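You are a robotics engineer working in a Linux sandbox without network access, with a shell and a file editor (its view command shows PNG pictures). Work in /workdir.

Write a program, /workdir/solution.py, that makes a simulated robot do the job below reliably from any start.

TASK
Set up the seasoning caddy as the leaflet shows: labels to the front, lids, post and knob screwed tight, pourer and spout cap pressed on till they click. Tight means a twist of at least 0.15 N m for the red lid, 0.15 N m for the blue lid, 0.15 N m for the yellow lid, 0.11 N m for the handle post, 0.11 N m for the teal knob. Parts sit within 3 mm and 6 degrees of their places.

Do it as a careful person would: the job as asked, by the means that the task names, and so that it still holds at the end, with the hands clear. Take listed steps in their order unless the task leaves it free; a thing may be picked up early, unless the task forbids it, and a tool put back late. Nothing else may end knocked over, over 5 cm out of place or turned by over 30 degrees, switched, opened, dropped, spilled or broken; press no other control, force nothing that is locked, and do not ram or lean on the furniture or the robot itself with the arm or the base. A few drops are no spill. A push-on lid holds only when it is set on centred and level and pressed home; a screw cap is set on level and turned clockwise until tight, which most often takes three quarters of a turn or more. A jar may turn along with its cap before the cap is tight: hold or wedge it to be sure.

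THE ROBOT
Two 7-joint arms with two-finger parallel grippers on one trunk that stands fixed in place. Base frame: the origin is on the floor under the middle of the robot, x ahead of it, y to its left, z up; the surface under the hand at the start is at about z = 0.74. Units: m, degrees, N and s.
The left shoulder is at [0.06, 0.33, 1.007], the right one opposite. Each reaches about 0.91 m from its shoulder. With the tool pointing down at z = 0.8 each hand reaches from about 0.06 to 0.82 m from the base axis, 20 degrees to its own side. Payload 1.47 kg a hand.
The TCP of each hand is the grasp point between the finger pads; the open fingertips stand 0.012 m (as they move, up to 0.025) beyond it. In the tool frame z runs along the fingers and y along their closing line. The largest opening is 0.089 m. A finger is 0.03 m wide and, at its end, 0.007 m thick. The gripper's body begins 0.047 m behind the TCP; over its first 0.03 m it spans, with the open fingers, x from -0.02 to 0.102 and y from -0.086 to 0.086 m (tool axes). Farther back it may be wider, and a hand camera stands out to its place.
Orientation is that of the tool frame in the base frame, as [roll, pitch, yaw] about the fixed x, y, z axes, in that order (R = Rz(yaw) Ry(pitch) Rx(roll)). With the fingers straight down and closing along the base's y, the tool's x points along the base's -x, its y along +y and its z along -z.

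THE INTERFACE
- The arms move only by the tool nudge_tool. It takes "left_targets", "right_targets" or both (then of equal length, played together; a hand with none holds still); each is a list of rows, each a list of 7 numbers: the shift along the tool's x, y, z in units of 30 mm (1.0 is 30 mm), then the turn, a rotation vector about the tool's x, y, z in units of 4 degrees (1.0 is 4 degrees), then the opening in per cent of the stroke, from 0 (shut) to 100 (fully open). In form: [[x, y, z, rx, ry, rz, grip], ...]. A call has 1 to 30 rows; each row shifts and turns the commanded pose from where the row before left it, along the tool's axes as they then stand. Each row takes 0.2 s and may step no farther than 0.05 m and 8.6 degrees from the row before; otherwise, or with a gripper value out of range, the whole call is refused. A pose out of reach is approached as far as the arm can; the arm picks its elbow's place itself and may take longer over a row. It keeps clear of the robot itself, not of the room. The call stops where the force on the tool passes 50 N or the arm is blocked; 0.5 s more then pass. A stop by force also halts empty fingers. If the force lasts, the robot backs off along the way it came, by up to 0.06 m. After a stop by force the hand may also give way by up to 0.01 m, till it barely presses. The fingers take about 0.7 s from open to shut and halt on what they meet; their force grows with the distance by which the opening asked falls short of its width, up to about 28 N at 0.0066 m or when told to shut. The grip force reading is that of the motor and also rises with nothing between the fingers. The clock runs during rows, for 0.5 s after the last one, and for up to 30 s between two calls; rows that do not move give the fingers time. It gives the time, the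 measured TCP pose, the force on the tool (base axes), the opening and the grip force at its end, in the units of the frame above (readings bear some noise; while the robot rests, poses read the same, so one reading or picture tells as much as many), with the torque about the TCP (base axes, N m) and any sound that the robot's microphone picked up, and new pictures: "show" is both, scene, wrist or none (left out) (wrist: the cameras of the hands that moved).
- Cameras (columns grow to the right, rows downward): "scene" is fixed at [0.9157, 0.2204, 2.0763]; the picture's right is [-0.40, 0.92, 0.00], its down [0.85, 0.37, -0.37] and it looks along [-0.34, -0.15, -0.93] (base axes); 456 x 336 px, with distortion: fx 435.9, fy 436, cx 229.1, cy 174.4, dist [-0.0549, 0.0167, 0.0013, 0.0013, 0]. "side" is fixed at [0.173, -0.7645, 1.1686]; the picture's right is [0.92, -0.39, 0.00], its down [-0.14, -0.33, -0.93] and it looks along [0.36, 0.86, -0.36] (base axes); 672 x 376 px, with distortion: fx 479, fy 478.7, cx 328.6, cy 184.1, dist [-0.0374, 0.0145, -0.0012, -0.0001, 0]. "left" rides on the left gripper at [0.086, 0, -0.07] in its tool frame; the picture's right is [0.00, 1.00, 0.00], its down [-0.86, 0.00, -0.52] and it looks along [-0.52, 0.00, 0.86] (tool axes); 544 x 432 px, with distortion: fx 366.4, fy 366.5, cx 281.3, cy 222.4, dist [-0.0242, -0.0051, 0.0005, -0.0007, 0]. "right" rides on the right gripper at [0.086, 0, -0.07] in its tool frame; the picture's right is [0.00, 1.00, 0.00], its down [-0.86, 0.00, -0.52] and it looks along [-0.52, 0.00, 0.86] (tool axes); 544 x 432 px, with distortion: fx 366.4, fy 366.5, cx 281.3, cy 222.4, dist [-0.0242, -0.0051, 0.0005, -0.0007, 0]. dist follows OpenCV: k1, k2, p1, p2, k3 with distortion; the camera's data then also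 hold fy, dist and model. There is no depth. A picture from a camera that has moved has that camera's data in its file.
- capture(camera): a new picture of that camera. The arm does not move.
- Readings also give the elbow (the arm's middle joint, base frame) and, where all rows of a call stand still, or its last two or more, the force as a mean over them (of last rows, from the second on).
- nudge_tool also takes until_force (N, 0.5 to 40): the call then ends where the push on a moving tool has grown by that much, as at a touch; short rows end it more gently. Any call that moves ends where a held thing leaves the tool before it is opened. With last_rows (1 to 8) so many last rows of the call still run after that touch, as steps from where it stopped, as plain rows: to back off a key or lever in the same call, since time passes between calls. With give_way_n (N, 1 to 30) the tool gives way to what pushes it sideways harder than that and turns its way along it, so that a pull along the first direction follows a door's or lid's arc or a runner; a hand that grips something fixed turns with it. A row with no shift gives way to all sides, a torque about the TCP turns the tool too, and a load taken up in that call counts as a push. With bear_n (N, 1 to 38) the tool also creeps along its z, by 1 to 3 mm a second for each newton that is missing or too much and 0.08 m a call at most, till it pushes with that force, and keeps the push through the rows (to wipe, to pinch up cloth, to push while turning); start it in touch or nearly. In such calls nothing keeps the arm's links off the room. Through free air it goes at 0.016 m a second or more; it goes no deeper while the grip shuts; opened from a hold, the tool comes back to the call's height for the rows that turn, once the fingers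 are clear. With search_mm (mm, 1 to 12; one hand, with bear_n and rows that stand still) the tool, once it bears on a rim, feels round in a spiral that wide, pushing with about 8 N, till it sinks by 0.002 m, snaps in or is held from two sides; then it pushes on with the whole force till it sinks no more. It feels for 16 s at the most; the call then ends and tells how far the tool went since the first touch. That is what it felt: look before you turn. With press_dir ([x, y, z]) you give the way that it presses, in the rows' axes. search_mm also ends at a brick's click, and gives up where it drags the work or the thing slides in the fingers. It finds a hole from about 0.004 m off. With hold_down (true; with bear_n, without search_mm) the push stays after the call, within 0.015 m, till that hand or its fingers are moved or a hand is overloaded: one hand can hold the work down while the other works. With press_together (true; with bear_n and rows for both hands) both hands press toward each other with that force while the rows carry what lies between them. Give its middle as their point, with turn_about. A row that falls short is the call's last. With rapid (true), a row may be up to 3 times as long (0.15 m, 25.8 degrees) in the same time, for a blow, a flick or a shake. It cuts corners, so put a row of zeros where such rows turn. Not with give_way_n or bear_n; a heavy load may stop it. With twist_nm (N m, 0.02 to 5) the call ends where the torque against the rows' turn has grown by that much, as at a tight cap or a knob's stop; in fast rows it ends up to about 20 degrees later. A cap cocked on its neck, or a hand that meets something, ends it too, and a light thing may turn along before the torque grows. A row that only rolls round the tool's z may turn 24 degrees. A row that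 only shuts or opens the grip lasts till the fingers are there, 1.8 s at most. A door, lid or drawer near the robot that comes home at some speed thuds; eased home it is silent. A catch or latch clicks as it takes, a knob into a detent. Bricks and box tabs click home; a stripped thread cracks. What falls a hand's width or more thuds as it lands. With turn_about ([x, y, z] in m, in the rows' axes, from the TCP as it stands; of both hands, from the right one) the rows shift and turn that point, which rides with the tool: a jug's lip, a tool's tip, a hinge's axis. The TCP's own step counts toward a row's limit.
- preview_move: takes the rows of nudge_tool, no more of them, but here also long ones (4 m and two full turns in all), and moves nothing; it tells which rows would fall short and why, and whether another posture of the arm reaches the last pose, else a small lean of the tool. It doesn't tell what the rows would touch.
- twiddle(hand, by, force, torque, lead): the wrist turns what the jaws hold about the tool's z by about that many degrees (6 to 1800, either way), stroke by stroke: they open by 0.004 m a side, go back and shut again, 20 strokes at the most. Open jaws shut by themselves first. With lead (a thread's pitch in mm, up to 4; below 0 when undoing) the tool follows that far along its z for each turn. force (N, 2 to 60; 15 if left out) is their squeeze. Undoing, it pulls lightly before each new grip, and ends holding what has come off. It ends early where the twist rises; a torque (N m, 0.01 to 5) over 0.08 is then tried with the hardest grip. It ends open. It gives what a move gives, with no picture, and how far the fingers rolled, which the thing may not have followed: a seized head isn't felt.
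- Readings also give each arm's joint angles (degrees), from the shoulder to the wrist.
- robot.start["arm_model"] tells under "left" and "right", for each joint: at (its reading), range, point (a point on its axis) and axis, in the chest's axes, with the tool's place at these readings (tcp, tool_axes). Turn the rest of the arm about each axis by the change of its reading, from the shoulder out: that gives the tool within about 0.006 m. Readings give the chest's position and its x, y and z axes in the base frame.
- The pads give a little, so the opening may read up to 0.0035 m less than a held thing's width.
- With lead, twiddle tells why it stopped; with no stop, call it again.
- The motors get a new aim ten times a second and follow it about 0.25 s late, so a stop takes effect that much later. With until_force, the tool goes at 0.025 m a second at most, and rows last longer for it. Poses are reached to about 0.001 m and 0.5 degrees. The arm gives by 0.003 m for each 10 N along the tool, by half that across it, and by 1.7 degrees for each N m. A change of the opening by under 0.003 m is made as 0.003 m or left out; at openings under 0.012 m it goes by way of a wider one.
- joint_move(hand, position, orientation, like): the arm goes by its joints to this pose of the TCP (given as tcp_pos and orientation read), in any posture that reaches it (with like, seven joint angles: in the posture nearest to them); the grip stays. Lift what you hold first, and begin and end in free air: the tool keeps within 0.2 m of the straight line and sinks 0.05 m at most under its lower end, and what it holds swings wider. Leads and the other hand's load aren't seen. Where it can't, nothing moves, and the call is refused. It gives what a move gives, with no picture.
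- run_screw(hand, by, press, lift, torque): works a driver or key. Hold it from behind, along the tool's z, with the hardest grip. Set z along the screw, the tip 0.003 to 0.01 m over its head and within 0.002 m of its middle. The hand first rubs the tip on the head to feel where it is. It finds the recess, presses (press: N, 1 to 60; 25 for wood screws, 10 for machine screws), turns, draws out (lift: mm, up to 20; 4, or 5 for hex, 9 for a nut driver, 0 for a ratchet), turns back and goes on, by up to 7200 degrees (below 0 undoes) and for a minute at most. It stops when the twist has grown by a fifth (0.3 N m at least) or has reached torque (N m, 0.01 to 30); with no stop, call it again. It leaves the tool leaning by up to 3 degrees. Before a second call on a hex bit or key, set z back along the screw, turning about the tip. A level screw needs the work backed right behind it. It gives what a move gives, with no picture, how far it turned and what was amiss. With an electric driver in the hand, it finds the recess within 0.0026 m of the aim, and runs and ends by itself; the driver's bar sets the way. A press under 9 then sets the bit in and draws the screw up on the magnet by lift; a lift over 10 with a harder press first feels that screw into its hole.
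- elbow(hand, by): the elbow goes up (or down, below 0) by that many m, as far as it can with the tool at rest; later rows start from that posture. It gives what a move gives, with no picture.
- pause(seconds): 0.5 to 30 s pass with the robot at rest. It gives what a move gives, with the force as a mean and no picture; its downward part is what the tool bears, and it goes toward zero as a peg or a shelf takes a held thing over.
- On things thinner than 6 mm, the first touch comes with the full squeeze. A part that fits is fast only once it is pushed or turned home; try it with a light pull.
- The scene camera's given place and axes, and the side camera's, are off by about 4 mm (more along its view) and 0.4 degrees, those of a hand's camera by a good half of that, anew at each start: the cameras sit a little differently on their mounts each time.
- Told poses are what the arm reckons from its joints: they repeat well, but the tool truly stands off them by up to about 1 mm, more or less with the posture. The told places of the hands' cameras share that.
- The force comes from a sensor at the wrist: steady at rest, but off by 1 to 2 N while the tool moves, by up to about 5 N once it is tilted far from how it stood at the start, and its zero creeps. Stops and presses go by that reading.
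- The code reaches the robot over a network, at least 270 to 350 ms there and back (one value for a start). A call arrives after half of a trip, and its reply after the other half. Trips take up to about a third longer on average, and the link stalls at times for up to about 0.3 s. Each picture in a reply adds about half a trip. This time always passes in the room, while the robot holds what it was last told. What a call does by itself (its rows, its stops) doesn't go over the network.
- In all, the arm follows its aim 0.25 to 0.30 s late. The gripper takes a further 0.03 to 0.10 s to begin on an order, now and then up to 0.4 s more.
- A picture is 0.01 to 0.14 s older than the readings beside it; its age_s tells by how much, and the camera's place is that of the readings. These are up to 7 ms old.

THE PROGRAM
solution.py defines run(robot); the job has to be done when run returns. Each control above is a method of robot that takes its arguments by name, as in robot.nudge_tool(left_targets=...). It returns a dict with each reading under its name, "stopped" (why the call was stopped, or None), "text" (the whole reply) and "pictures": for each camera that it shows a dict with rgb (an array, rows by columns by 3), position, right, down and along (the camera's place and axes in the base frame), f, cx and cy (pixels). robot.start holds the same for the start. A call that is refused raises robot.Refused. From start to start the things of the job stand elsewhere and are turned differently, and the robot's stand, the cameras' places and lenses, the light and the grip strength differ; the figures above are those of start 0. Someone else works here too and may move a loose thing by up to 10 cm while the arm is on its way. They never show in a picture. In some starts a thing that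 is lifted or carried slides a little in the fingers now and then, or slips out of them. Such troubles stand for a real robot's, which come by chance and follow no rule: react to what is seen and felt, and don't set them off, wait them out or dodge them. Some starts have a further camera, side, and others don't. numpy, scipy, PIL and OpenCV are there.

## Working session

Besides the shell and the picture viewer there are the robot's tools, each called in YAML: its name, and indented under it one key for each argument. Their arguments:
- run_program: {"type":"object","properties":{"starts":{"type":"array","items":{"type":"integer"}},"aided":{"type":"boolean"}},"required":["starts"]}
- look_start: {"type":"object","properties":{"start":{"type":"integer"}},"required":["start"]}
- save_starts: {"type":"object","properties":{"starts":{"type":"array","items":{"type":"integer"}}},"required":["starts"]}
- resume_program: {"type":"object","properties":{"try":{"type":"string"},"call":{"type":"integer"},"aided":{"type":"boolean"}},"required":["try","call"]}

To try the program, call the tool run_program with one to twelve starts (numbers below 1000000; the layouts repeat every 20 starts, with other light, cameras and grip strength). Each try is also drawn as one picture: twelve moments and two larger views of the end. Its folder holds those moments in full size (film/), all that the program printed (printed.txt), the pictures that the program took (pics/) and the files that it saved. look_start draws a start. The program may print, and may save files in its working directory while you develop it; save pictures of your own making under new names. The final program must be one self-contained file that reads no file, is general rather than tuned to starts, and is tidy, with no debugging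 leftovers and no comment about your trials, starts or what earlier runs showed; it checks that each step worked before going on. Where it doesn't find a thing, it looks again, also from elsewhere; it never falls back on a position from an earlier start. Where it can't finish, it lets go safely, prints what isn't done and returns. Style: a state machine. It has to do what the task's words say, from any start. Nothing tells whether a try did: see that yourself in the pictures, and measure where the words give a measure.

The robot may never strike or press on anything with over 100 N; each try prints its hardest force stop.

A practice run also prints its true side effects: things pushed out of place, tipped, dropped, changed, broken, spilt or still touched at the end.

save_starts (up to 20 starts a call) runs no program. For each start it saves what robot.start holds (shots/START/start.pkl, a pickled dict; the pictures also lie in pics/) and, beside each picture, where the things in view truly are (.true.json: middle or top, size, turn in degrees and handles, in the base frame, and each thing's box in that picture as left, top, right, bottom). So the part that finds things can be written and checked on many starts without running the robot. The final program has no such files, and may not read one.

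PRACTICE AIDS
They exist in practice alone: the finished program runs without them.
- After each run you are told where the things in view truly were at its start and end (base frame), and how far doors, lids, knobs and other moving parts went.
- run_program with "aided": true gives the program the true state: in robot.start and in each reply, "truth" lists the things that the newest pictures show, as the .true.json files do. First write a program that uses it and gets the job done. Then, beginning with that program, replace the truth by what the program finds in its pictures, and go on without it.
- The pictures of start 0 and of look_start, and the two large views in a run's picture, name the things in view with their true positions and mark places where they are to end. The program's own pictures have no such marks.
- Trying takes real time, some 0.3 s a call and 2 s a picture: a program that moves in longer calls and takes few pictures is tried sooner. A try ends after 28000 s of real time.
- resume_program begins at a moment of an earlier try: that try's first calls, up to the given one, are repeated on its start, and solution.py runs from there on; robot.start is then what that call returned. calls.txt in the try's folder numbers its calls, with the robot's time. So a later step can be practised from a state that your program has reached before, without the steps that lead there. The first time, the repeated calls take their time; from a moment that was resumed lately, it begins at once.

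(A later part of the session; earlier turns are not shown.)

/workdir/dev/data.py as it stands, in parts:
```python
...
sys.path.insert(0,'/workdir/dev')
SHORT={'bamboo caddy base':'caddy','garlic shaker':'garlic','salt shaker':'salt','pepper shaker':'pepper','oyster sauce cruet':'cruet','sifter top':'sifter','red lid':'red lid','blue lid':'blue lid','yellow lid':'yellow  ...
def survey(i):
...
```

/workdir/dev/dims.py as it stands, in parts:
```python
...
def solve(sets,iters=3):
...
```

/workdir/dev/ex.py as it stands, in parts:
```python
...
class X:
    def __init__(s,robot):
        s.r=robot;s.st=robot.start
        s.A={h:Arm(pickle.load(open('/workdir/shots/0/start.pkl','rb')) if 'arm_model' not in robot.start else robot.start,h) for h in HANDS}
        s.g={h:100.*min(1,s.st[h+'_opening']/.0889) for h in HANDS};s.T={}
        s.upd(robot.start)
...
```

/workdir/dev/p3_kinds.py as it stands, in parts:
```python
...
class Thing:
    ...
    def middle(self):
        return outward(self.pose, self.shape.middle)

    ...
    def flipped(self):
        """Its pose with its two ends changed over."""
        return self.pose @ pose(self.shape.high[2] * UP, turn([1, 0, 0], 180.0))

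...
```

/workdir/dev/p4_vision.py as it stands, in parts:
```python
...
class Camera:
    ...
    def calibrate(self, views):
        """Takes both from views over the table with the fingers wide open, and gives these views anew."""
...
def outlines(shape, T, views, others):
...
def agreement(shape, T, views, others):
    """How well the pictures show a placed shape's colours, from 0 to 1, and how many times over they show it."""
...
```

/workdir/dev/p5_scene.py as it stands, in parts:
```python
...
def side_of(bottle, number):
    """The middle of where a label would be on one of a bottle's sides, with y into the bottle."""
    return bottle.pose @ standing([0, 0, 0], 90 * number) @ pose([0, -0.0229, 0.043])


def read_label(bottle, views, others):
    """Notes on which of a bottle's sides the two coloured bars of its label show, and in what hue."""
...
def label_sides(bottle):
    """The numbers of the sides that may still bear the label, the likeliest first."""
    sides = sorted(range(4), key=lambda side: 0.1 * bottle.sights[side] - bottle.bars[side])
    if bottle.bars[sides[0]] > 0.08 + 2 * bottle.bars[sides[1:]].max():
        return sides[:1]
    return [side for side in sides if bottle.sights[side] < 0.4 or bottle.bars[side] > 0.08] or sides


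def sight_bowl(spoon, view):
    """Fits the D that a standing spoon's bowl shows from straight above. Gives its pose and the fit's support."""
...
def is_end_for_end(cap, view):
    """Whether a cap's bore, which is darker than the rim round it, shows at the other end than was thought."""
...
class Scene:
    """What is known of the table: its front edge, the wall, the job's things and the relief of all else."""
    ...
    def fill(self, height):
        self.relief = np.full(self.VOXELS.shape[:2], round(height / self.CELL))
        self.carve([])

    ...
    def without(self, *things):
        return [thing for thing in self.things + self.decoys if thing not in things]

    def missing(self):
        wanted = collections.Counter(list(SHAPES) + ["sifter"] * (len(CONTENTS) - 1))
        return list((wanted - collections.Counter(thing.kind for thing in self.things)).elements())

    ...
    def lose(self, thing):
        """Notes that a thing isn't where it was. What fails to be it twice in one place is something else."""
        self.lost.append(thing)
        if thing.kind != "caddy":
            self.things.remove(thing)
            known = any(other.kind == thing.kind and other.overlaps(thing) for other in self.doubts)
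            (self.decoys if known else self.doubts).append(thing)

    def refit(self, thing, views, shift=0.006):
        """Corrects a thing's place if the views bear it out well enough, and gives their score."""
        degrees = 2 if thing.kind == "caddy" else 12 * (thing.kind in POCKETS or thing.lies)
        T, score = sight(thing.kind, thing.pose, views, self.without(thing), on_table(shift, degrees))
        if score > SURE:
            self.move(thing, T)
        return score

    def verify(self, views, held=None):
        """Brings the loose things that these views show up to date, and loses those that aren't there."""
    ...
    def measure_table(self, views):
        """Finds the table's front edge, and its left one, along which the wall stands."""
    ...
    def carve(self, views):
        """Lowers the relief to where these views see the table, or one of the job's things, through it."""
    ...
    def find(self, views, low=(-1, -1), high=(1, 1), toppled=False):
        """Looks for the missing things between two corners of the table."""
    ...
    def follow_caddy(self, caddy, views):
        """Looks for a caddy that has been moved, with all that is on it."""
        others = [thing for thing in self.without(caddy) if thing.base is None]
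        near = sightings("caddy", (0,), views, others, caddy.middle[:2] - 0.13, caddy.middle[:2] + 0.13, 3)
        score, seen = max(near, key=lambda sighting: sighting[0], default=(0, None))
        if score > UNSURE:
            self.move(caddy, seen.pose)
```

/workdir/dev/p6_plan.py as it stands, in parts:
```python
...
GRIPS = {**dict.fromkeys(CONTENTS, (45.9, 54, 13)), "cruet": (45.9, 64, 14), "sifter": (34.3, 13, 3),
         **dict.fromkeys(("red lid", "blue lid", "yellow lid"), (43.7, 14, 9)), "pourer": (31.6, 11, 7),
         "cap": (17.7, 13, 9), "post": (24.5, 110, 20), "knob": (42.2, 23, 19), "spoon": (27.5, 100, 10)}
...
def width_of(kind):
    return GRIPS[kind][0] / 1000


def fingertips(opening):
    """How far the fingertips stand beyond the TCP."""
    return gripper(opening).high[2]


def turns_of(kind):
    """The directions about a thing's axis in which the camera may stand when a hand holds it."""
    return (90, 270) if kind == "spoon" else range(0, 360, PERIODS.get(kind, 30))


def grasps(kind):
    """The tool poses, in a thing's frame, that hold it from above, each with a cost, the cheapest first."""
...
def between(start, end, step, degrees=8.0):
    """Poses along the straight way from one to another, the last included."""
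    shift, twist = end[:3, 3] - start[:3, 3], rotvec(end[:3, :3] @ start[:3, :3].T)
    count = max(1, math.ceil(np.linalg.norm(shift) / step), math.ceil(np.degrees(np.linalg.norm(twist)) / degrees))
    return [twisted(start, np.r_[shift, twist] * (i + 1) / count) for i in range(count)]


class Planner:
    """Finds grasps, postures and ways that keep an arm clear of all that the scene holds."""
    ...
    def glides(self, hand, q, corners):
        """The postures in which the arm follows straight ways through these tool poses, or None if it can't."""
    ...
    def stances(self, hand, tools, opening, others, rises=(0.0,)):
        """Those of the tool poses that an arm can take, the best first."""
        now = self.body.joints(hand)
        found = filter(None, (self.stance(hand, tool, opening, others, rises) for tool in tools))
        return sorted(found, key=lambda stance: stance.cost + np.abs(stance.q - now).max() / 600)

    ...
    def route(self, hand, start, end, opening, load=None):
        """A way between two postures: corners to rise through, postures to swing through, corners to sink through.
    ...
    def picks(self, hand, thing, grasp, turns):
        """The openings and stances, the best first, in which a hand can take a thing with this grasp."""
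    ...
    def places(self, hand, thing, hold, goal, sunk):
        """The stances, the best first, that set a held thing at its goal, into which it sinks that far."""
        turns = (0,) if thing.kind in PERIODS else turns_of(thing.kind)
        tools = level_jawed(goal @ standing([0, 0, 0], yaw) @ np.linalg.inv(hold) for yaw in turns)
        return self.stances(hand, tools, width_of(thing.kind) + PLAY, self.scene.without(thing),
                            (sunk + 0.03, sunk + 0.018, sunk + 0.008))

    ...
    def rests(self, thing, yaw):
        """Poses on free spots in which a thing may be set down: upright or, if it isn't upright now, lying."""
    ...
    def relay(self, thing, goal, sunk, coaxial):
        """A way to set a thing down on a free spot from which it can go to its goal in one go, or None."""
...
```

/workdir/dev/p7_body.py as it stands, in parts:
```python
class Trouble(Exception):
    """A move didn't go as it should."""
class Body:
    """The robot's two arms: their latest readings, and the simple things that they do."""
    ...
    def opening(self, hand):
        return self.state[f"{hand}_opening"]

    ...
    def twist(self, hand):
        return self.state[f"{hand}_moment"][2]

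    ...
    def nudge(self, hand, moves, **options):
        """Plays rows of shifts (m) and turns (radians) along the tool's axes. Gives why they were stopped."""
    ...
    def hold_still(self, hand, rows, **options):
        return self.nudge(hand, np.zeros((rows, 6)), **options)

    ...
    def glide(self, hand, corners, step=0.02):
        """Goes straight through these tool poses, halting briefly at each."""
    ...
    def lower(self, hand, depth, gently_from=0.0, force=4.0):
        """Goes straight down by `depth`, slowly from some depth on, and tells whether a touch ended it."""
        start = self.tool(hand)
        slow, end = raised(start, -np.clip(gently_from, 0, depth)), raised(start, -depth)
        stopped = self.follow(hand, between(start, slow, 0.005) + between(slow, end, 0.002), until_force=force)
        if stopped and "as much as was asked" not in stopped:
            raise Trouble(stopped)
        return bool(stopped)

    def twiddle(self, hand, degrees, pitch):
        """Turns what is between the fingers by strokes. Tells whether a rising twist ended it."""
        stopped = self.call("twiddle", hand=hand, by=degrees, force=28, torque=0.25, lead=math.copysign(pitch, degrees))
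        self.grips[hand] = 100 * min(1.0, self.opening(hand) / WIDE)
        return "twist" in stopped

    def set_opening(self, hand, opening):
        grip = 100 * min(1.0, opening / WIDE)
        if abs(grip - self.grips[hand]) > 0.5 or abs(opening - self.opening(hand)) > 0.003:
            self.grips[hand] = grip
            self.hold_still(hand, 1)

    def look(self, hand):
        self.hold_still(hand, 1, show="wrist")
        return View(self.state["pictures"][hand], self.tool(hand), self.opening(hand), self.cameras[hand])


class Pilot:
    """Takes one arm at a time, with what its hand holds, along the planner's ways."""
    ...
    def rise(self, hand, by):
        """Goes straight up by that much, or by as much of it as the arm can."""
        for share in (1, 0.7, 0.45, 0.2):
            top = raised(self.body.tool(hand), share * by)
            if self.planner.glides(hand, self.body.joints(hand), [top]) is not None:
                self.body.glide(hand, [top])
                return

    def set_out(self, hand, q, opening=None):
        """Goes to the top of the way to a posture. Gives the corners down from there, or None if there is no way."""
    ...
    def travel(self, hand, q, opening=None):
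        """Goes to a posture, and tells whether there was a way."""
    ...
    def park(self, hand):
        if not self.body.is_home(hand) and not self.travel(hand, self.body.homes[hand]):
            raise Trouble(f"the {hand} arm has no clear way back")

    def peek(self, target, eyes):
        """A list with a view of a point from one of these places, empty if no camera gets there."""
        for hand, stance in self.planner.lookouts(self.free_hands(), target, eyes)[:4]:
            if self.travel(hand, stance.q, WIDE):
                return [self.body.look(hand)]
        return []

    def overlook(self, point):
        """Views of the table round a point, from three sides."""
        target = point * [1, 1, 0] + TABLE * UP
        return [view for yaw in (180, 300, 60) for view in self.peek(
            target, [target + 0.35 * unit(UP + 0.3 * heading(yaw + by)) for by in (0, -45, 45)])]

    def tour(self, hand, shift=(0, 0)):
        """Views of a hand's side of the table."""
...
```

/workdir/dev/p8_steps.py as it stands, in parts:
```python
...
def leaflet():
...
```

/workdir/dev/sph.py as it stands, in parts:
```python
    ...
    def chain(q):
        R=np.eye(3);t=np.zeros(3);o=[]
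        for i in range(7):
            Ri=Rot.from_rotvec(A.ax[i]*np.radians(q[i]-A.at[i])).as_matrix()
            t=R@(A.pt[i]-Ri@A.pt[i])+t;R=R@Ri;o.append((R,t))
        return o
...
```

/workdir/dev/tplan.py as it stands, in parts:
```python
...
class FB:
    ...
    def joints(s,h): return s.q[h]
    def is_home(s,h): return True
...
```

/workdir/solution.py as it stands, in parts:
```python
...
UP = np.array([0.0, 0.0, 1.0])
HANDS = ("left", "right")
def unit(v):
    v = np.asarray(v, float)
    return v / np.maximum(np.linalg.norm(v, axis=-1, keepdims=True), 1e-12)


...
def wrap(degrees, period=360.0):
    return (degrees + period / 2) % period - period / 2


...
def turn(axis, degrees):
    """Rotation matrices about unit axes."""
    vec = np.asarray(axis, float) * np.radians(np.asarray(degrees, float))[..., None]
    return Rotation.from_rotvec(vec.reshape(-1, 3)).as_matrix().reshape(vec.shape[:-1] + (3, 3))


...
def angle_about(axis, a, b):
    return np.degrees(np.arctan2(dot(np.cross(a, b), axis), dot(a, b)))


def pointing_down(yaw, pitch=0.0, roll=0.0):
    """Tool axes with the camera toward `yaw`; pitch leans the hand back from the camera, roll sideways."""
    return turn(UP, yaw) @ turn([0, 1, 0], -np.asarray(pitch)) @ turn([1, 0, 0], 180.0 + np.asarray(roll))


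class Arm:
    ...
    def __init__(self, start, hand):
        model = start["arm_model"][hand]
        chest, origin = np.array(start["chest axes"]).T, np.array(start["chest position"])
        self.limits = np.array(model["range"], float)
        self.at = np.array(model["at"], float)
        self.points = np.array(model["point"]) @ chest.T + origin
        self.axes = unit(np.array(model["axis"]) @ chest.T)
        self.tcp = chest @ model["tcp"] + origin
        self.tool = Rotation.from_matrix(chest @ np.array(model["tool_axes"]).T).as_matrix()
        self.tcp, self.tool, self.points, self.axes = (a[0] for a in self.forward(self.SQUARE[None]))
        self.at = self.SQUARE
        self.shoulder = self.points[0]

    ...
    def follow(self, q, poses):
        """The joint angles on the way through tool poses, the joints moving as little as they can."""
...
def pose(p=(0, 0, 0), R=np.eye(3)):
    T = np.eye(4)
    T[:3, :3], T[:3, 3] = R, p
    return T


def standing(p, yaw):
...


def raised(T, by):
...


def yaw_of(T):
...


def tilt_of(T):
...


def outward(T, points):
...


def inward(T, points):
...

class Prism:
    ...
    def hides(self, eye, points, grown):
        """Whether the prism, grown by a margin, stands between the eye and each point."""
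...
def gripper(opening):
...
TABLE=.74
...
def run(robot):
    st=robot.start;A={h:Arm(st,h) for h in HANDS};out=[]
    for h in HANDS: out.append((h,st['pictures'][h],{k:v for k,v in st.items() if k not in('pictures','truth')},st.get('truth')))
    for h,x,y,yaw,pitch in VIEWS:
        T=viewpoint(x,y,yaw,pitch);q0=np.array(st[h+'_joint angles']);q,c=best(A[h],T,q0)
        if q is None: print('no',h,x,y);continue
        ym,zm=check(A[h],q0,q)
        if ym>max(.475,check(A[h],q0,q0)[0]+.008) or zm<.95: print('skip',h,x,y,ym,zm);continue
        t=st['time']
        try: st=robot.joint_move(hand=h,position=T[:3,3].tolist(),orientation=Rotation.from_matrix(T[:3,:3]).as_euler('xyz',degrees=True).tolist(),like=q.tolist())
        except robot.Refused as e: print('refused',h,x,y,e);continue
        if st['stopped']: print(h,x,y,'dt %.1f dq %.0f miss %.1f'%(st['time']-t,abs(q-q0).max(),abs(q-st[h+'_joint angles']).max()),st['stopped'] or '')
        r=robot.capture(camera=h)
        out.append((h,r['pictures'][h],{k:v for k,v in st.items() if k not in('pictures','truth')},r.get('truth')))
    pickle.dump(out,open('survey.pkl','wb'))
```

```bash
cd /workdir && cat > dev/p9_job.py <<'E'


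class Job:
    """A state machine. Each state is a method that does one thing, checks it and gives the next state."""

    MOST_TRIES = 7
    TOUR_SHIFTS = ((0.1, 0.06), (-0.06, -0.07), (0.12, -0.1), (0, 0))

    def __init__(self, robot):
        self.body, self.scene = Body(robot), Scene()
        self.planner = Planner(self.body, self.scene)
        self.pilot = Pilot(self.body, self.planner)
        self.todo = leaflet()
        self.tours = self.troubles = 0
        # The part in work, the hand that works on it, and that hand's stance and opening for the next touch.
        self.part = self.hand = self.stance = self.opening = None
        # Where the part is to be set down if that isn't on its base, and where it was taken from.
        self.spot = self.origin = None

    def run(self):
        state = self.survey
        while state:
            try:
                state = state()
            except Trouble as trouble:
                print(f"Trouble in '{state.__name__}': {trouble}")
                self.troubles += 1
                state = self.recover if self.troubles < 25 else self.give_up

    @property
    def step(self):
        return next(step for step in self.todo if step.kind == self.part.kind)

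    @property
    def base(self):
        return self.scene.of(self.step.base)[0]

    @property
    def hold(self):
        """The part's pose in the frame of the tool that holds it, or None."""
        load = self.pilot.loads.get(self.hand)
        return load and load[1]

    def goal(self):
        side = label_sides(self.part)[0] if self.part.kind in POCKETS else 0
        return self.base.pose @ self.step.place @ standing([0, 0, 0], -90 * side)

    def survey(self):
        """Tours the table with both cameras and finds the things on it."""
        views = []
        for hand in HANDS:
            self.pilot.park(hand)
        for hand in HANDS[::-1]:
            self.body.set_opening(hand, WIDE)
            views += self.body.cameras[hand].calibrate([self.body.look(hand)] + self.pilot.tour(hand))
        self.scene.measure_table(views)
        self.scene.find(views)
        self.scene.verify(views)
        self.scene.fill(0.28)
        self.scene.carve(views)
        self.tours = 1
        return self.choose

    def choose(self):
        """Picks the next part in the leaflet's order; within one number, the one nearest to its place."""
        if not self.todo:
            return self.finish
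        steps = [step for step in self.todo if step.number == self.todo[0].number]
        if self.scene.lost or {"caddy", *(step.kind for step in steps)} & set(self.scene.missing()):
            return self.search
        if self.part in self.scene.things and (self.hold is not None or self.part.base):
            self.step.tries += 1
        else:
            def effort(step, thing):
                place = self.scene.of(step.base)[0].pose @ step.place
                return step.tries + np.linalg.norm(thing.middle - place[:3, 3])

            step, self.part = min(((step, thing) for step in steps for thing in self.scene.of(step.kind)
                                   if thing.base is None), key=lambda pair: effort(*pair))
            self.todo.sort(key=lambda other: other is not step)
            step.tries += 1
        if self.step.tries > self.MOST_TRIES:
            return self.give_up
        return self.carry if self.hold is not None else self.come_over if self.part.base else self.inspect

    def search(self):
        """Looks round the place where a thing was lost, or else over the whole table from new places."""
        if self.scene.lost:
            thing = self.scene.lost[0]
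            views = self.pilot.overlook(thing.middle)
            self.scene.lost.remove(thing)
            if thing.kind == "caddy":
                self.scene.follow_caddy(thing, views)
            self.scene.verify(views, self.part if self.hold is not None else None)
            self.scene.find(views, thing.middle[:2] - 0.17, thing.middle[:2] + 0.17, toppled=True)
        elif self.tours > 2 * len(self.TOUR_SHIFTS):
            return self.give_up
        else:
            shift = self.TOUR_SHIFTS[self.tours % len(self.TOUR_SHIFTS) - 1]
            views = [view for hand in HANDS for view in self.pilot.tour(hand, shift)]
            self.tours += 1
            self.scene.verify(views)
            self.scene.find(views, toppled=True)
        self.scene.carve(views)
        return self.choose

    def inspect(self):
        """Looks closely at what tells how the part is turned: a label, the spoon's bowl or the cap's bore."""
        part = self.part
        if part.kind in POCKETS:
            for side in label_sides(part):
                if len(label_sides(part)) > 1 and side in label_sides(part):
                    self.look_for_label(side)
        elif part.kind == "spoon" and not part.inspected and not part.lies:
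            part.inspected = self.look_at_bowl()
        elif part.kind == "cap" and not part.inspected:
            ways = [unit(UP + end * part.pose[:3, 2]) for end in (1, -1)] if part.lies else [UP]
            for view in self.pilot.peek(part.middle, [part.middle + far * way for way in ways for far in (0.15, 0.2)]):
                self.scene.verify([view])
                if part in self.scene.things and is_end_for_end(part, view):
                    part.pose = part.flipped()
                    self.scene.refit(part, [view])
                part.inspected = True
        return self.choose if self.scene.lost else self.plan

    def look_for_label(self, side):
        frame = side_of(self.part, side)
        ways = [unit([aside, -out, 1]) for out in (0.65, 0.95) for aside in (0, 0.45, -0.45)]
        eyes = [eye for eye in outward(frame, 0.26 * np.array(ways)) if not any(
            prism.hides(inward(thing.pose, eye), inward(thing.pose, frame[None, :3, 3] - 0.018 * UP), 0.012)[0]
            for thing in self.scene.without(self.part) for prism in thing.shape.solids)]
        views = self.pilot.peek(frame[:3, 3], eyes)
        self.scene.verify(views)
        if self.part.base:
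            read_label(self.part, views, self.scene.without(self.part))

    def look_at_bowl(self):
        """Takes the spoon's pose from a look from straight above, and tells whether that worked."""
        bowl = outward(self.part.pose, 0.1 * UP)
        for view in self.pilot.peek(bowl, [bowl + far * UP for far in (0.15, 0.19)]):
            self.scene.verify([view], self.part)
            T, support = sight_bowl(self.part, view)
            if support > 0.5:
                self.part.pose = T
                return True
            if not self.part.base:
                self.scene.lose(self.part)
        return False

    def plan(self):
        """Finds a way to take the part to its place, if need be by way of a free spot on the table."""
        part, step = self.part, self.step
        task = part, self.goal(), step.sunk, bool(step.pitch)
        unread = part.kind in POCKETS and len(label_sides(part)) > 1
        direct = None if unread else self.planner.transfer(*task)
        transfer = direct or self.planner.relay(*task)
        if not transfer:
            views = self.pilot.overlook(part.middle)
            self.scene.verify(views)
            self.scene.carve(views)
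            raise Trouble(f"no way to take the {part.kind} to its place")
        self.hand, self.opening, self.stance = transfer.hand, transfer.opening, transfer.pick
        self.spot = None if direct else transfer.goal
        return self.approach

    def come_over(self):
        """Finds a stance on the axis of a part that sits on its base, to screw it or to press it on."""
        part, options = self.part, []
        for hand in HANDS:
            if self.step.pressed:
                top = pose((part.shape.high[2] + fingertips(0)) * UP, pointing_down(0))
                tools = [part.pose @ standing([0, 0, 0], yaw) @ top for yaw in turns_of(part.kind)]
                found = [(WIDE / 2, stance) for stance in self.planner.stances(
                    hand, tools, 0, self.scene.without(part, part.base), (0.035, 0.02))]
            else:
                found = self.planner.picks(hand, part, grasps(part.kind)[0][1], turns_of(part.kind))
            options += [(stance.cost + self.body.is_home(hand), hand, opening, stance) for opening, stance in found]
        if not options:
            raise Trouble(f"no hand gets over the {part.kind}")
        _, self.hand, self.opening, self.stance = min(options, key=lambda option: option[0])
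        return self.approach

    def approach(self):
        """Comes down to hover over the part, looking on the way, and lines the hand up with it."""
        body, hand, part = self.body, self.hand, self.part
        kind, grasp = part.kind, np.linalg.solve(part.pose, self.stance.tool)
        down = self.pilot.set_out(hand, self.stance.q, self.opening)
        if not down:
            raise Trouble(f"no clear way to the {kind}")
        for corners in ([], down):
            body.glide(hand, corners)
            view = body.look(hand)
            self.scene.verify([view])
            if self.scene.lost or part.kind != kind:
                return self.recover
        if self.scene.refit(part, [view]) < SURE and not part.base:
            self.scene.lose(part)
            return self.recover
        self.stance = self.stance._replace(tool=part.pose @ grasp)
        body.glide(hand, [raised(self.stance.tool, self.stance.rise)])
        if part.base and self.step.pressed:
            return self.press
        if body.lower(hand, self.stance.rise, self.stance.rise - 0.004) and (
                body.tool(hand) - self.stance.tool)[2, 3] > 0.002:
            raise Trouble(f"the fingers met something on their way down to the {kind}")
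        return self.screw if part.base else self.grasp

    def is_gripped(self):
        return -0.005 < self.body.opening(self.hand) - width_of(self.part.kind) < 0.003

    def grasp(self):
        """Shuts the fingers on the part and lifts it."""
        body, hand, part = self.body, self.hand, self.part
        body.set_opening(hand, 0)
        if not self.is_gripped():
            body.set_opening(hand, self.opening)
            part.inspected = False
            raise Trouble(f"the fingers don't have the {part.kind} by its width")
        hold, self.origin = np.linalg.solve(body.tool(hand), part.pose), part.pose
        if part.kind in POCKETS:
            side = min((hold[:3, 0], hold[:3, 1], -hold[:3, 0], -hold[:3, 1]), key=lambda axis: -axis[1])
            hold[:3, :3] = turn(hold[:3, 2], angle_about(hold[:3, 2], side, np.array([0, 1.0, 0]))) @ hold[:3, :3]
        hold[1, 3] -= outward(hold, GRIPS[part.kind][1] / 1000 * UP)[1]
        self.pilot.loads[hand] = part, hold
        body.glide(hand, [raised(body.tool(hand), self.stance.rise)], 0.01)
        self.measure_hold(body.look(hand))
        return self.carry

    def measure_hold(self, view):
        """Sees how the part sits between the fingers, where it may have slid. Gives how far it is off, in m."""
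        part, tool = self.part, view.tool
        part.pose, others = tool @ self.hold, self.scene.without(self.part)
        if not self.is_gripped():
            raise Trouble(f"the {part.kind} has left the fingers")
        swing = np.r_[np.cross(tool[:3, 1], (part.pose - tool)[:3, 3]), tool[:3, 1]]
        slides = np.array([np.r_[tool[:3, 0], 0, 0, 0], np.r_[tool[:3, 2], 0, 0, 0], swing])
        (T, support), (far, far_support) = (fit(lambda at: outlines(part.shape, at, [view], others), part.pose,
                                                slides * np.array(free)[:, None])
                                            for free in ((0.001, 0.001, 0.004), (0.009, 0.012, 0.2)))
        if far_support > 1.25 * support + 0.03:
            T, support = far, far_support
        if support < 0.25:
            return 0.0
        off = np.linalg.norm(outward(T, part.shape.wire) - outward(part.pose, part.shape.wire), axis=1).max()
        part.pose, self.pilot.loads[self.hand] = T, (part, np.linalg.solve(tool, T))
        if part.kind in POCKETS:
            read_label(part, [view], others)
        return off

    def carry(self):
        """Takes the part to hover over its place or, if it can't go there as it is held, over the table."""
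        first = [] if self.spot is None else [self.spot]
        for spot in itertools.chain(first or [None], self.planner.rests(self.part, yaw_of(self.goal())), [self.origin]):
            goal, sunk = (self.goal(), self.step.sunk) if spot is None else (spot, 0.0)
            for stance in self.planner.places(self.hand, self.part, self.hold, goal, sunk)[:3]:
                if self.pilot.travel(self.hand, stance.q):
                    self.stance, self.spot = stance, spot
                    return self.seat if spot is None else self.set_down
        raise Trouble(f"no way on with the {self.part.kind}")

    def set_down(self):
        """Lowers the part till it stands on the table, and lets go."""
        body, hand, part = self.body, self.hand, self.part
        if self.measure_hold(body.look(hand)) > 0.003:
            return self.carry
        body.lower(hand, self.stance.rise + 0.006, self.stance.rise - 0.006)
        part.pose = pose([*(body.tool(hand) @ self.hold)[:2, 3], self.spot[2, 3]], self.spot[:3, :3])
        self.let_go()
        self.scene.verify([body.look(hand)])
        return self.choose

    def let_go(self):
        self.body.set_opening(self.hand, width_of(self.part.kind) + PLAY)
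        self.pilot.loads[self.hand] = None
        top = outward(self.part.pose, self.part.shape.wire)[:, 2].max()
        tips = outward(self.body.tool(self.hand), gripper(self.body.opening(self.hand)).wire)[:, 2].min()
        self.pilot.rise(self.hand, top - tips + 0.03)

    def seat(self):
        """Lines the part up with its base by one picture of both, and lowers it in, feeling for the way."""
        body, hand, part, step, base = self.body, self.hand, self.part, self.step, self.base
        place = np.linalg.solve(base.pose, self.stance.tool @ self.hold)
        view = body.look(hand)
        slid = self.measure_hold(view)
        self.scene.verify([view], part)
        if self.scene.lost:
            return self.recover
        if slid > 0.004:
            return self.carry
        if base.base:
            self.scene.refit(base, [view])
        tool = base.pose @ place @ np.linalg.inv(self.hold)
        body.glide(hand, [raised(tool, self.stance.rise)])
        body.heard = ""
        body.lower(hand, self.stance.rise + 0.004, self.stance.rise - step.sunk - 0.003)
        if (body.tool(hand) - tool)[2, 3] > step.rest + 0.0028:
            body.hold_still(hand, 3, bear_n=10, search_mm=6, press_dir=(-body.tool(hand)[2, :3]).tolist())
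            self.measure_hold(body.look(hand))
        if (body.tool(hand) @ self.hold - self.goal())[2, 3] > step.rest + 0.0035:
            raise Trouble(f"the {part.kind} doesn't go into the {base.kind}")
        part.base, part.pose = base, raised(self.goal(), step.rest)
        if step.pitch and self.hold[2, 2] < -math.cos(math.radians(2.5)) and abs(self.hold[0, 3]) < 0.002:
            self.pilot.loads[hand] = None
            return self.screw
        self.let_go()
        return self.come_over if step.pitch or step.pressed and "snap" not in body.heard else self.check

    def screw(self):
        """Turns the part clockwise till it stops."""
        turns = (self.step.rest + 0.004) / (self.step.pitch / 1000)
        for _ in range(1 + math.ceil(turns / 3)):
            if self.body.twiddle(self.hand, 1080, self.step.pitch):
                return self.tighten
        self.part.base = None
        raise Trouble(f"the {self.part.kind} turns without getting tight")

    def tighten(self):
        """Twists on in small steps, reading the torque at rest, till it is well above what is asked."""
        body, hand, wanted = self.body, self.hand, self.step.torque
        tool = body.tool(hand)
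        if self.planner.glides(hand, body.joints(hand), [tool @ standing([0, 0, 0], 30)]) is None:
            body.glide(hand, [tool @ standing([0, 0, 0], -35)])
        idle, torque, turned = body.twist(hand), 0.0, 0.0
        body.set_opening(hand, 0)
        while torque < wanted and turned < 30:
            degrees = np.clip((wanted - torque) / 0.25, 0.4, 1.3)
            body.nudge(hand, np.radians([[0, 0, 0, 0, 0, degrees], [0] * 6, [0] * 6]))
            torque, turned = max(torque, body.twist(hand) - idle), turned + degrees
        self.part.pose = self.goal()
        self.let_go()
        if torque < 0.65 * wanted:
            raise Trouble(f"the {self.part.kind} took only {torque:.2f} N m")
        return self.check

    def press(self):
        """Presses on the part's top with the shut fingertips, harder and harder, till it clicks."""
        body, hand = self.body, self.hand
        body.set_opening(hand, 0)
        body.heard = ""
        if not body.lower(hand, self.stance.rise + 0.006, self.stance.rise - 0.006):
            raise Trouble(f"the fingertips don't meet the {self.part.kind}")
        for force in (15, 22, 30, 38):
            if "snap" not in body.heard:
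                body.hold_still(hand, 8, bear_n=force, give_way_n=2)
        if "snap" not in body.heard:
            body.follow(hand, between(body.tool(hand), raised(body.tool(hand), -0.016), 0.001), until_force=40)
        self.pilot.rise(hand, 0.045)
        body.set_opening(hand, WIDE / 2)
        if "snap" not in body.heard and self.step.tries < 3:
            raise Trouble(f"the {self.part.kind} didn't click")
        return self.check

    def check(self):
        """Looks whether the part sits in its place, and turned as it should be."""
        part, step, base = self.part, self.step, self.base
        view = self.body.look(self.hand)
        self.scene.refit(base, [view], 0.003)
        part.pose = self.goal()
        T, score = sight(part.kind, part.pose, [view], self.scene.without(part), np.diag([0.001, 0.001, 0.012, 0, 0, 0])[:3])
        if score < UNSURE:
            part.base = None
            self.scene.lose(part)
            raise Trouble(f"the {part.kind} isn't on the {base.kind}")
        right = (T - part.pose)[2, 3] < 0.003
        if part.kind in POCKETS:
            side = label_sides(part)[0]
            if part.bars[side] < 0.15:
                self.look_for_label(side)
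            right = right and label_sides(part)[0] == side
        if part.kind == "spoon" and self.look_at_bowl():
            right = right and abs(wrap(yaw_of(part.pose) - yaw_of(base.pose))) < 4
        if not right:
            print(f"The {part.kind} doesn't sit right, so it is taken off again.")
            if step.pitch:
                return self.unscrew
            part.base, part.pose = None, raised(part.pose, (T - part.pose)[2, 3])
            return self.choose
        print(f"Done: {step.name}.")
        self.todo.remove(step)
        self.part = None
        return self.choose

    def unscrew(self):
        """Takes a part that has jammed on its thread off again."""
        body, hand, part = self.body, self.hand, self.part
        self.come_over()
        if self.approach() != self.screw:
            return self.recover
        body.twiddle(self.hand, -720, self.step.pitch)
        part.base, part.pose, self.spot = None, raised(part.pose, self.step.rest), None
        return self.grasp

    def recover(self):
        """Notes a part that has left the fingers, and takes the hand up out of the way."""
        if self.tours == 0:
            return self.survey
        if self.hold is not None:
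            self.body.hold_still(self.hand, 4)
            self.part.pose = self.body.tool(self.hand) @ self.hold
            if not self.is_gripped():
                self.pilot.loads[self.hand] = None
                self.scene.lose(self.part)
        for hand in HANDS:
            if not self.body.is_home(hand):
                if not self.pilot.loads[hand] and self.body.grips[hand] == 0 and self.body.opening(hand) > 0.005:
                    self.body.set_opening(hand, self.body.opening(hand) + PLAY)
                self.pilot.rise(hand, np.clip(TABLE + 0.22 - self.body.tool(hand)[2, 3], 0.02, 0.08))
        return self.choose

    def give_up(self):
        """Sets down what is held, where that can be done, and says what is left."""
        try:
            if self.hold is not None:
                self.spot = self.origin
                while self.carry() == self.set_down and self.set_down() == self.carry:
                    pass
        except Trouble as trouble:
            print(f"Could not set the {self.part.kind} down: {trouble}")
        return self.finish

    def finish(self):
        """Takes both hands out of the way, and reports."""
        for hand in HANDS:
            try:
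                self.pilot.park(hand)
            except Trouble as trouble:
                print(f"The {hand} hand stays where it is: {trouble}")
        print("Not done: " + ", ".join(step.name for step in self.todo) + "." if self.todo else "The caddy is set up.")


def run(robot):
    Job(robot).run()
E
cat > dev/hook.py <<'E'


import pickle, time as _time, traceback
_SHORT={'bamboo caddy base':'caddy','garlic shaker':'garlic','salt shaker':'salt','pepper shaker':'pepper','oyster sauce cruet':'cruet','sifter top':'sifter','red lid':'red lid','blue lid':'blue lid','yellow lid':'yellow lid','green pourer':'pourer','black spout cap':'cap','handle post':'post','teal knob':'knob','teal spice spoon':'spoon'}
_LOG=open('log.txt','w',buffering=1);_J=[None];_N=[0];_ST=['']
_real_print=print
def log(*a): _real_print('%4d %6.0f'%(_N[0],_J[0].body.state['time'] if _J[0] else 0),*a,file=_LOG)
def print(*a):
    log('PRINT',*a)
    if not str(a[0]).startswith('Done'): _real_print(*a)
def _snap(J):
    S=J.scene;T=S.things
    return dict(n=_N[0],front=S.front,wall=S.wall,relief=S.relief.astype(np.int8),
      things=[(t.kind,t.pose,T.index(t.base) if t.base else None,t.inspected,t.bars,t.sights,t.label_hue,t.mouth) for t in T],
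      todo=[(s.name,s.tries) for s in J.todo],cams={h:(c.mount,c.hue) for h,c in J.body.cameras.items()},grips=dict(J.body.grips))
_call=Body.call
def _c(self,control,**a):
    try: r=_call(self,control,**a)
    finally: _N[0]+=1
    h=a.get('hand') or ('left' if 'left_targets' in a else 'right')
    extra=[l for l in self.state['text'].splitlines() if l.startswith(('heard','fingers rolled'))]
    if control=='joint_move':
        m=np.abs(self.joints(h)-a['like']).max()
        if m>6: extra.append('miss %.0f'%m)
    o={k:v for k,v in a.items() if k in('until_force','bear_n','search_mm','by')}
    if r or extra or o: log('   ',control,o,r[:70],extra,'z %.4f op %.4f F %s Mz %.2f'%(self.tool(h)[2,3],self.opening(h),np.round(self.force(h),0),self.twist(h)))
    return r
Body.call=_c
_look=Body.look
def _l(self,hand):
    v=_look(self,hand);J=_J[0];T=J.scene.things
    tr=[dict(t,kind=_SHORT.get(t['name'],t['name'])) for t in self.state.get('truth') or []]
    p=dict(v.picture);p['rgb']=cv2.imencode('.png',p['rgb'])[1]
    pickle.dump(dict(n=_N[0],state=_ST[0],hand=hand,picture=p,tool=v.tool,opening=v.opening,truth=tr,part=T.index(J.part) if J.part in T else None,hold=J.hold,snap=_snap(J)),_VIEWS);_VIEWS.flush()
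    _J.append(tr);return v
Body.look=_l
_VIEWS=open('views.pkl','wb')
def _err(t):
    c=[x for x in (_J[-1] if len(_J)>1 else []) if x['kind']==t.kind]
    if not c: return ''
    x=min(c,key=lambda x:np.linalg.norm(t.middle-x['centre']))
    return 'err %s tilt %.1f/%.1f dyaw %.1f'%(np.round((t.middle-x['centre'])*1e3,1),tilt_of(t.pose),x['tilt'],wrap(yaw_of(t.pose)-x['yaw'],90 if t.kind in POCKETS else PERIODS.get(t.kind,1e-3)))
_refit=Scene.refit
def _r(self,t,views,shift=.006):
    p=t.pose;s=_refit(self,t,views,shift);J=_J[0]
    if s<SURE or t is J.part or (J.part and J.part.kind in [x.kind for x in J.todo] and t.kind==J.step.base) or np.abs(t.pose-p)[:3,3].max()>.003: log('    refit',t.kind,'%.2f'%s,'shown %.2f'%agreement(t.shape,t.pose,views,self.without(t))[1],'moved',np.round((t.pose-p)[:2,3]*1e3,1),_err(t))
    return s
Scene.refit=_r
_mh=Job.measure_hold
def _m(self,view):
    r=_mh(self,view);log('    hold off %.1f'%(r*1e3),'x %.1f z %.1f'%tuple(self.hold[[0,2],3]*1e3),_err(self.part));return r
Job.measure_hold=_m
_sight=sight
def sight(kind,T,views,others,free):
    r=_sight(kind,T,views,others,free)
    if _ST[0]=='check' and free[:,2].any(): log('    check',kind,'%.2f'%r[1],np.round((r[0]-T)[:3,3]*1e3,1),_err(Thing(kind,r[0])))
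    return r
def _wrap(name):
    f=getattr(Job,name)
    @functools.wraps(f)
    def g(self):
        _ST[0]=name;log(name,self.part.kind if self.part else '',self.hand or '',*(['tilt %.0f yaw %.0f q'%(180-tilt_of(self.stance.tool),yaw_of(self.stance.tool)),self.stance.q.round()] if name in('approach','seat','set_down') else []))
        if name=='choose' and self.part is None:
            pickle.dump(_snap(self),open('snap%03d.pkl'%_N[0],'wb'))
            if STOP and not any(s.kind==STOP for s in self.todo): return None
        return f(self)
    setattr(Job,name,g)
for _n in 'survey choose search inspect plan come_over approach grasp carry set_down seat screw tighten press check unscrew recover give_up finish'.split():
    if hasattr(Job,_n): _wrap(_n)
def run(robot):
    np.set_printoptions(suppress=True,linewidth=200)
    if SNAP:
        import base64,zlib
        s,start=pickle.loads(zlib.decompress(base64.b64decode(SNAP)));now=robot.start
        class R:
            def __getattr__(_,k): return getattr(robot,k)
        r=R();r.start={**start,**{k:v for k,v in now.items() if k not in('pictures','arm_model')}}
        J=_J[0]=Job(r);S=J.scene;_N[0]=s['n'];S.front,S.wall,S.relief=s['front'],s['wall'],s['relief'].astype(int)
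        S.things=[Thing(t[0],t[1]) for t in s['things']]
        for t,x in zip(S.things,s['things']): t.base=None if x[2] is None else S.things[x[2]];t.inspected,t.bars,t.sights,t.label_hue,t.mouth=x[3:]
        S.carve([]);J.todo=[st for n,_ in s['todo'] for st in leaflet() if st.name==n];J.body.grips=s['grips'];J.tours=1
        for h,c in J.body.cameras.items(): c.mount,c.hue=s['cams'][h]
        J.survey=J.choose
    else:
        J=_J[0]=Job(robot);st={k:v for k,v in robot.start.items() if k not in('pictures','truth')}
        st['pictures']={h:{k:v for k,v in robot.start['pictures'][h].items() if k!='rgb'} for h in HANDS}
        pickle.dump(st,open('start.pkl','wb'))
    try: J.run()
    except Exception: log(traceback.format_exc());_real_print(traceback.format_exc()[-700:])
E
cat > build.sh <<'E'
#!/bin/bash
# build.sh            -> final program ; build.sh dev [STOPKIND] [snapfile] -> with the debugging hook
cd /workdir; cat dev/p[0-9]_*.py > solution.py
if [ "$1" = dev ]; then python3 - "$2" "$3" >> solution.py <<'P'
import sys,pickle,base64,zlib,os
stop,snap=sys.argv[1:3]
print('\nSTOP=%r'%(stop if stop!='-' else ''))
if snap:
    d=os.path.dirname(snap);n=d.split('start')[-1]
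    import glob
    st=pickle.load(open(sorted(glob.glob('/workdir/runs/*_start%s/start.pkl'%n))[-1],'rb'))
    print('SNAP=%r'%base64.b64encode(zlib.compress(pickle.dumps((pickle.load(open(snap,'rb')),st)))).decode())
else: print('SNAP=None')
P
cat dev/hook.py >> solution.py; fi
python3 -m py_compile solution.py && wc -l solution.py
E
chmod +x build.sh
cat > /tmp/d.py <<'E'
__name__='x'
exec(open('/workdir/dev/tplan.py').read())
for s in (0,4,7,17):
    d,T=survey(s);B=FB(d[0][2]);S=Scene();P=Planner(B,S);o=[]
    for h in HANDS:
        q=np.array(d[0][2][h+'_joint angles']);o.append(bool(P.route(h,q,B.homes[h],WIDE)));q=B.homes[h]
        for x,y,yaw,pitch in Pilot.TOURS[h]:
            R=pointing_down(yaw,pitch);tool=pose([x,y,TABLE]-R@(0.42*unit([-0.364,0,1])+CAMERA_PLACE),R)
            st=P.stance(h,tool,WIDE,[]);r=st and P.route(h,q,st.q,WIDE)
            o.append('-' if not st else 'X' if not r else len(r[1]))
            if r: q=st.q
    print(s,o)
E
export OMP_NUM_THREADS=1; python3 /tmp/d.py; ./build.sh dev
```

```text
0 [True, 1, 1, 1, 1, 1, 1, True, 1, 1, 1, 1, 1]
4 [True, 1, 1, 1, 1, 1, 1, True, 1, 1, 1, 1, 1]
7 [True, 1, 1, 1, 1, 1, 1, True, 1, 1, 1, 1, 1]
17 [True, 1, 1, 1, 1, 1, 1, True, 1, 1, 1, 1, 1]
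1969 solution.py
```

run_program:
  starts: [0,5,12]
  aided: true

```text
start 0: the program ran to its end; ended at 316 s after 154 calls; force stops 0; side effects: none; picture: runs/020_start0/film.png
truly, at the start (base frame, m): bamboo caddy base middle [0.631, 0.003, 0.769], turned -91.0 degrees; garlic shaker middle [0.404, 0.266, 0.783], turned 2.0 degrees; sifter top middle [0.494, 0.294, 0.748], turned -67.0 degrees; salt shaker middle [0.53, 0.221, 0.783], turned 51.0 degrees; sifter top middle [0.521, -0.037, 0.748], turned 5.0 degrees; pepper shaker middle [0.502, 0.423, 0.783], turned -24.0 degrees; sifter top middle [0.461, -0.206, 0.748], turned -143.0 degrees; oyster sauce cruet middle [0.629, 0.253, 0.796], turned -1.0 degrees; teal spice spoon middle [0.521, -0.386, 0.802], turned -115.0 degrees; red lid middle [0.454, -0.076, 0.752], turned -128.0 degrees; blue lid middle [0.444, -0.001, 0.752], turned -115.0 degrees; yellow lid middle [0.472, 0.101, 0.752], turned 63.0 degrees; green pourer middle [0.585, -0.201, 0.759], turned 55.0 degrees; black spout cap middle [0.515, -0.174, 0.751], turned -69.0 degrees; handle post middle [0.535, -0.123, 0.811], turned -72.0 degrees; teal knob middle [0.58, -0.268, 0.757], turned 10.0 degrees
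truly, at the end (base frame, m): bamboo caddy base middle [0.631, 0.003, 0.769], turned -91.0 degrees; garlic shaker middle [0.399, 0.171, 0.783], turned 28.0 degrees; sifter top middle [0.494, 0.294, 0.748], turned -67.0 degrees; salt shaker middle [0.633, 0.058, 0.793], turned -91.0 degrees; sifter top middle [0.521, -0.037, 0.748], turned 5.0 degrees; pepper shaker middle [0.63, -0.051, 0.793], turned -92.0 degrees; sifter top middle [0.461, -0.206, 0.748], turned -143.0 degrees; oyster sauce cruet middle [0.628, -0.121, 0.806], turned -92.0 degrees; teal spice spoon middle [0.521, -0.386, 0.802], turned -115.0 degrees; red lid middle [0.454, -0.076, 0.752], turned -128.0 degrees; blue lid middle [0.444, -0.001, 0.752], turned -115.0 degrees; yellow lid middle [0.472, 0.101, 0.752], turned 63.0 degrees; green pourer middle [0.585, -0.201, 0.759], turned 55.0 degrees; black spout cap middle [0.515, -0.174, 0.751], turned -69.0 degrees; handle post middle [0.535, -0.123, 0.811], turned -72.0 degrees; teal knob middle [0.58, -0.268, 0.757], turned 10.0 degrees
Trouble in 'seat': the hand fell short of its aim
Traceback (most recent call last):
  File "solution.py", line 1968, in run
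    try: J.run()
         ~~~~~^^
  File "solution.py", line 1469, in run
    state = state()
  File "solution.py", line 1946, in g
    return f(self)
  File "solution.py", line 1755, in screw
    turns = (self.step.rest + 0.004) / (self.step.pitch / 1000)
                                        ~~~~~~~~~~~~~~~~^~~~~~
TypeError: unsupported operand type(s) for /: 'NoneType' and 'int'

start 5: the program ran to its end; ended at 297 s after 127 calls; force stops 0; side effects: none; picture: runs/020_start5/film.png
truly, at the start (base frame, m): bamboo caddy base middle [0.586, 0.134, 0.769], turned -90.0 degrees; garlic shaker middle [0.454, 0.466, 0.783], turned 11.0 degrees; sifter top middle [0.672, 0.436, 0.748], turned -85.0 degrees; salt shaker middle [0.587, 0.432, 0.783], turned 20.0 degrees; sifter top middle [0.487, 0.283, 0.748], turned -134.0 degrees; pepper shaker middle [0.688, 0.079, 0.783], turned 161.0 degrees; sifter top middle [0.676, -0.069, 0.748], turned -27.0 degrees; oyster sauce cruet middle [0.396, 0.321, 0.796], turned 77.0 degrees; teal spice spoon middle [0.488, -0.255, 0.802], turned -82.0 degrees; red lid middle [0.428, 0.031, 0.752], turned -63.0 degrees; blue lid middle [0.403, 0.104, 0.752], turned -107.0 degrees; yellow lid middle [0.438, 0.209, 0.752], turned -125.0 degrees; green pourer middle [0.519, -0.085, 0.759], turned -52.0 degrees; black spout cap middle [0.432, -0.034, 0.751], turned -106.0 degrees; handle post middle [0.687, -0.015, 0.811], turned -88.0 degrees; teal knob middle [0.405, -0.109, 0.757], turned -13.0 degrees
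truly, at the end (base frame, m): bamboo caddy base middle [0.576, 0.133, 0.769], turned -89.0 degrees; garlic shaker middle [0.573, 0.258, 0.793], turned -89.0 degrees; sifter top middle [0.672, 0.436, 0.748], turned -85.0 degrees; salt shaker middle [0.576, 0.187, 0.793], turned -89.0 degrees; sifter top middle [0.487, 0.283, 0.748], turned -134.0 degrees; pepper shaker middle [0.578, 0.078, 0.793], turned -88.0 degrees; sifter top middle [0.676, -0.069, 0.748], turned -27.0 degrees; oyster sauce cruet middle [0.396, 0.321, 0.796], turned 77.0 degrees; teal spice spoon middle [0.488, -0.255, 0.802], turned -82.0 degrees; red lid middle [0.428, 0.031, 0.752], turned -63.0 degrees; blue lid middle [0.403, 0.104, 0.752], turned -107.0 degrees; yellow lid middle [0.438, 0.209, 0.752], turned -125.0 degrees; green pourer middle [0.519, -0.085, 0.759], turned -52.0 degrees; black spout cap middle [0.432, -0.034, 0.751], turned -106.0 degrees; handle post middle [0.687, -0.015, 0.811], turned -88.0 degrees; teal knob middle [0.405, -0.109, 0.757], turned -13.0 degrees
Trouble in 'seat': the hand fell short of its aim
Traceback (most recent call last):
  File "solution.py", line 1968, in run
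    try: J.run()
         ~~~~~^^
  File "solution.py", line 1469, in run
    state = state()
  File "solution.py", line 1946, in g
    return f(self)
  File "solution.py", line 1755, in screw
    turns = (self.step.rest + 0.004) / (self.step.pitch / 1000)
                                        ~~~~~~~~~~~~~~~~^~~~~~
TypeError: unsupported operand type(s) for /: 'NoneType' and 'int'

start 12: the program ran to its end; ended at 324 s after 143 calls; force stops 0; side effects: none; picture: runs/020_start12/film.png
truly, at the start (base frame, m): bamboo caddy base middle [0.52, 0.032, 0.769], turned -82.0 degrees; garlic shaker middle [0.441, 0.509, 0.783], turned -111.0 degrees; sifter top middle [0.327, 0.494, 0.748], turned 82.0 degrees; salt shaker middle [0.391, 0.381, 0.783], turned 20.0 degrees; sifter top middle [0.277, -0.219, 0.748], turned 178.0 degrees; pepper shaker middle [0.567, 0.317, 0.783], turned -160.0 degrees; sifter top middle [0.468, 0.3, 0.748], turned 75.0 degrees; oyster sauce cruet middle [0.496, 0.43, 0.796], turned 101.0 degrees; teal spice spoon middle [0.412, -0.276, 0.802], turned -85.0 degrees; red lid middle [0.402, -0.012, 0.752], turned -98.0 degrees; blue lid middle [0.305, 0.027, 0.752], turned 61.0 degrees; yellow lid middle [0.379, 0.122, 0.752], turned -92.0 degrees; green pourer middle [0.389, -0.079, 0.759], turned -75.0 degrees; black spout cap middle [0.338, -0.12, 0.749], turned -72.0 degrees; handle post middle [0.581, -0.22, 0.811], turned -99.0 degrees; teal knob middle [0.375, -0.18, 0.757], turned -71.0 degrees
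truly, at the end (base frame, m): bamboo caddy base middle [0.519, 0.032, 0.769], turned -81.0 degrees; garlic shaker middle [0.5, 0.156, 0.793], turned -81.0 degrees; sifter top middle [0.327, 0.494, 0.748], turned 82.0 degrees; salt shaker middle [0.512, 0.086, 0.793], turned -81.0 degrees; sifter top middle [0.277, -0.219, 0.748], turned 178.0 degrees; pepper shaker middle [0.528, -0.022, 0.793], turned -82.0 degrees; sifter top middle [0.468, 0.3, 0.748], turned 75.0 degrees; oyster sauce cruet middle [0.496, 0.43, 0.796], turned 101.0 degrees; teal spice spoon middle [0.412, -0.276, 0.802], turned -85.0 degrees; red lid middle [0.402, -0.012, 0.752], turned -98.0 degrees; blue lid middle [0.305, 0.027, 0.752], turned 61.0 degrees; yellow lid middle [0.379, 0.122, 0.752], turned -92.0 degrees; green pourer middle [0.389, -0.079, 0.759], turned -75.0 degrees; black spout cap middle [0.338, -0.12, 0.749], turned -72.0 degrees; handle post middle [0.581, -0.22, 0.811], turned -99.0 degrees; teal knob middle [0.375, -0.18, 0.757], turned -71.0 degrees
Trouble in 'seat': the hand fell short of its aim
Traceback (most recent call last):
  File "solution.py", line 1968, in run
    try: J.run()
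         ~~~~~^^
  File "solution.py", line 1469, in run
    state = state()
  File "solution.py", line 1946, in g
    return f(self)
  File "solution.py", line 1755, in screw
    turns = (self.step.rest + 0.004) / (self.step.pitch / 1000)
                                        ~~~~~~~~~~~~~~~~^~~~~~
TypeError: unsupported operand type(s) for /: 'NoneType' and 'int'
```

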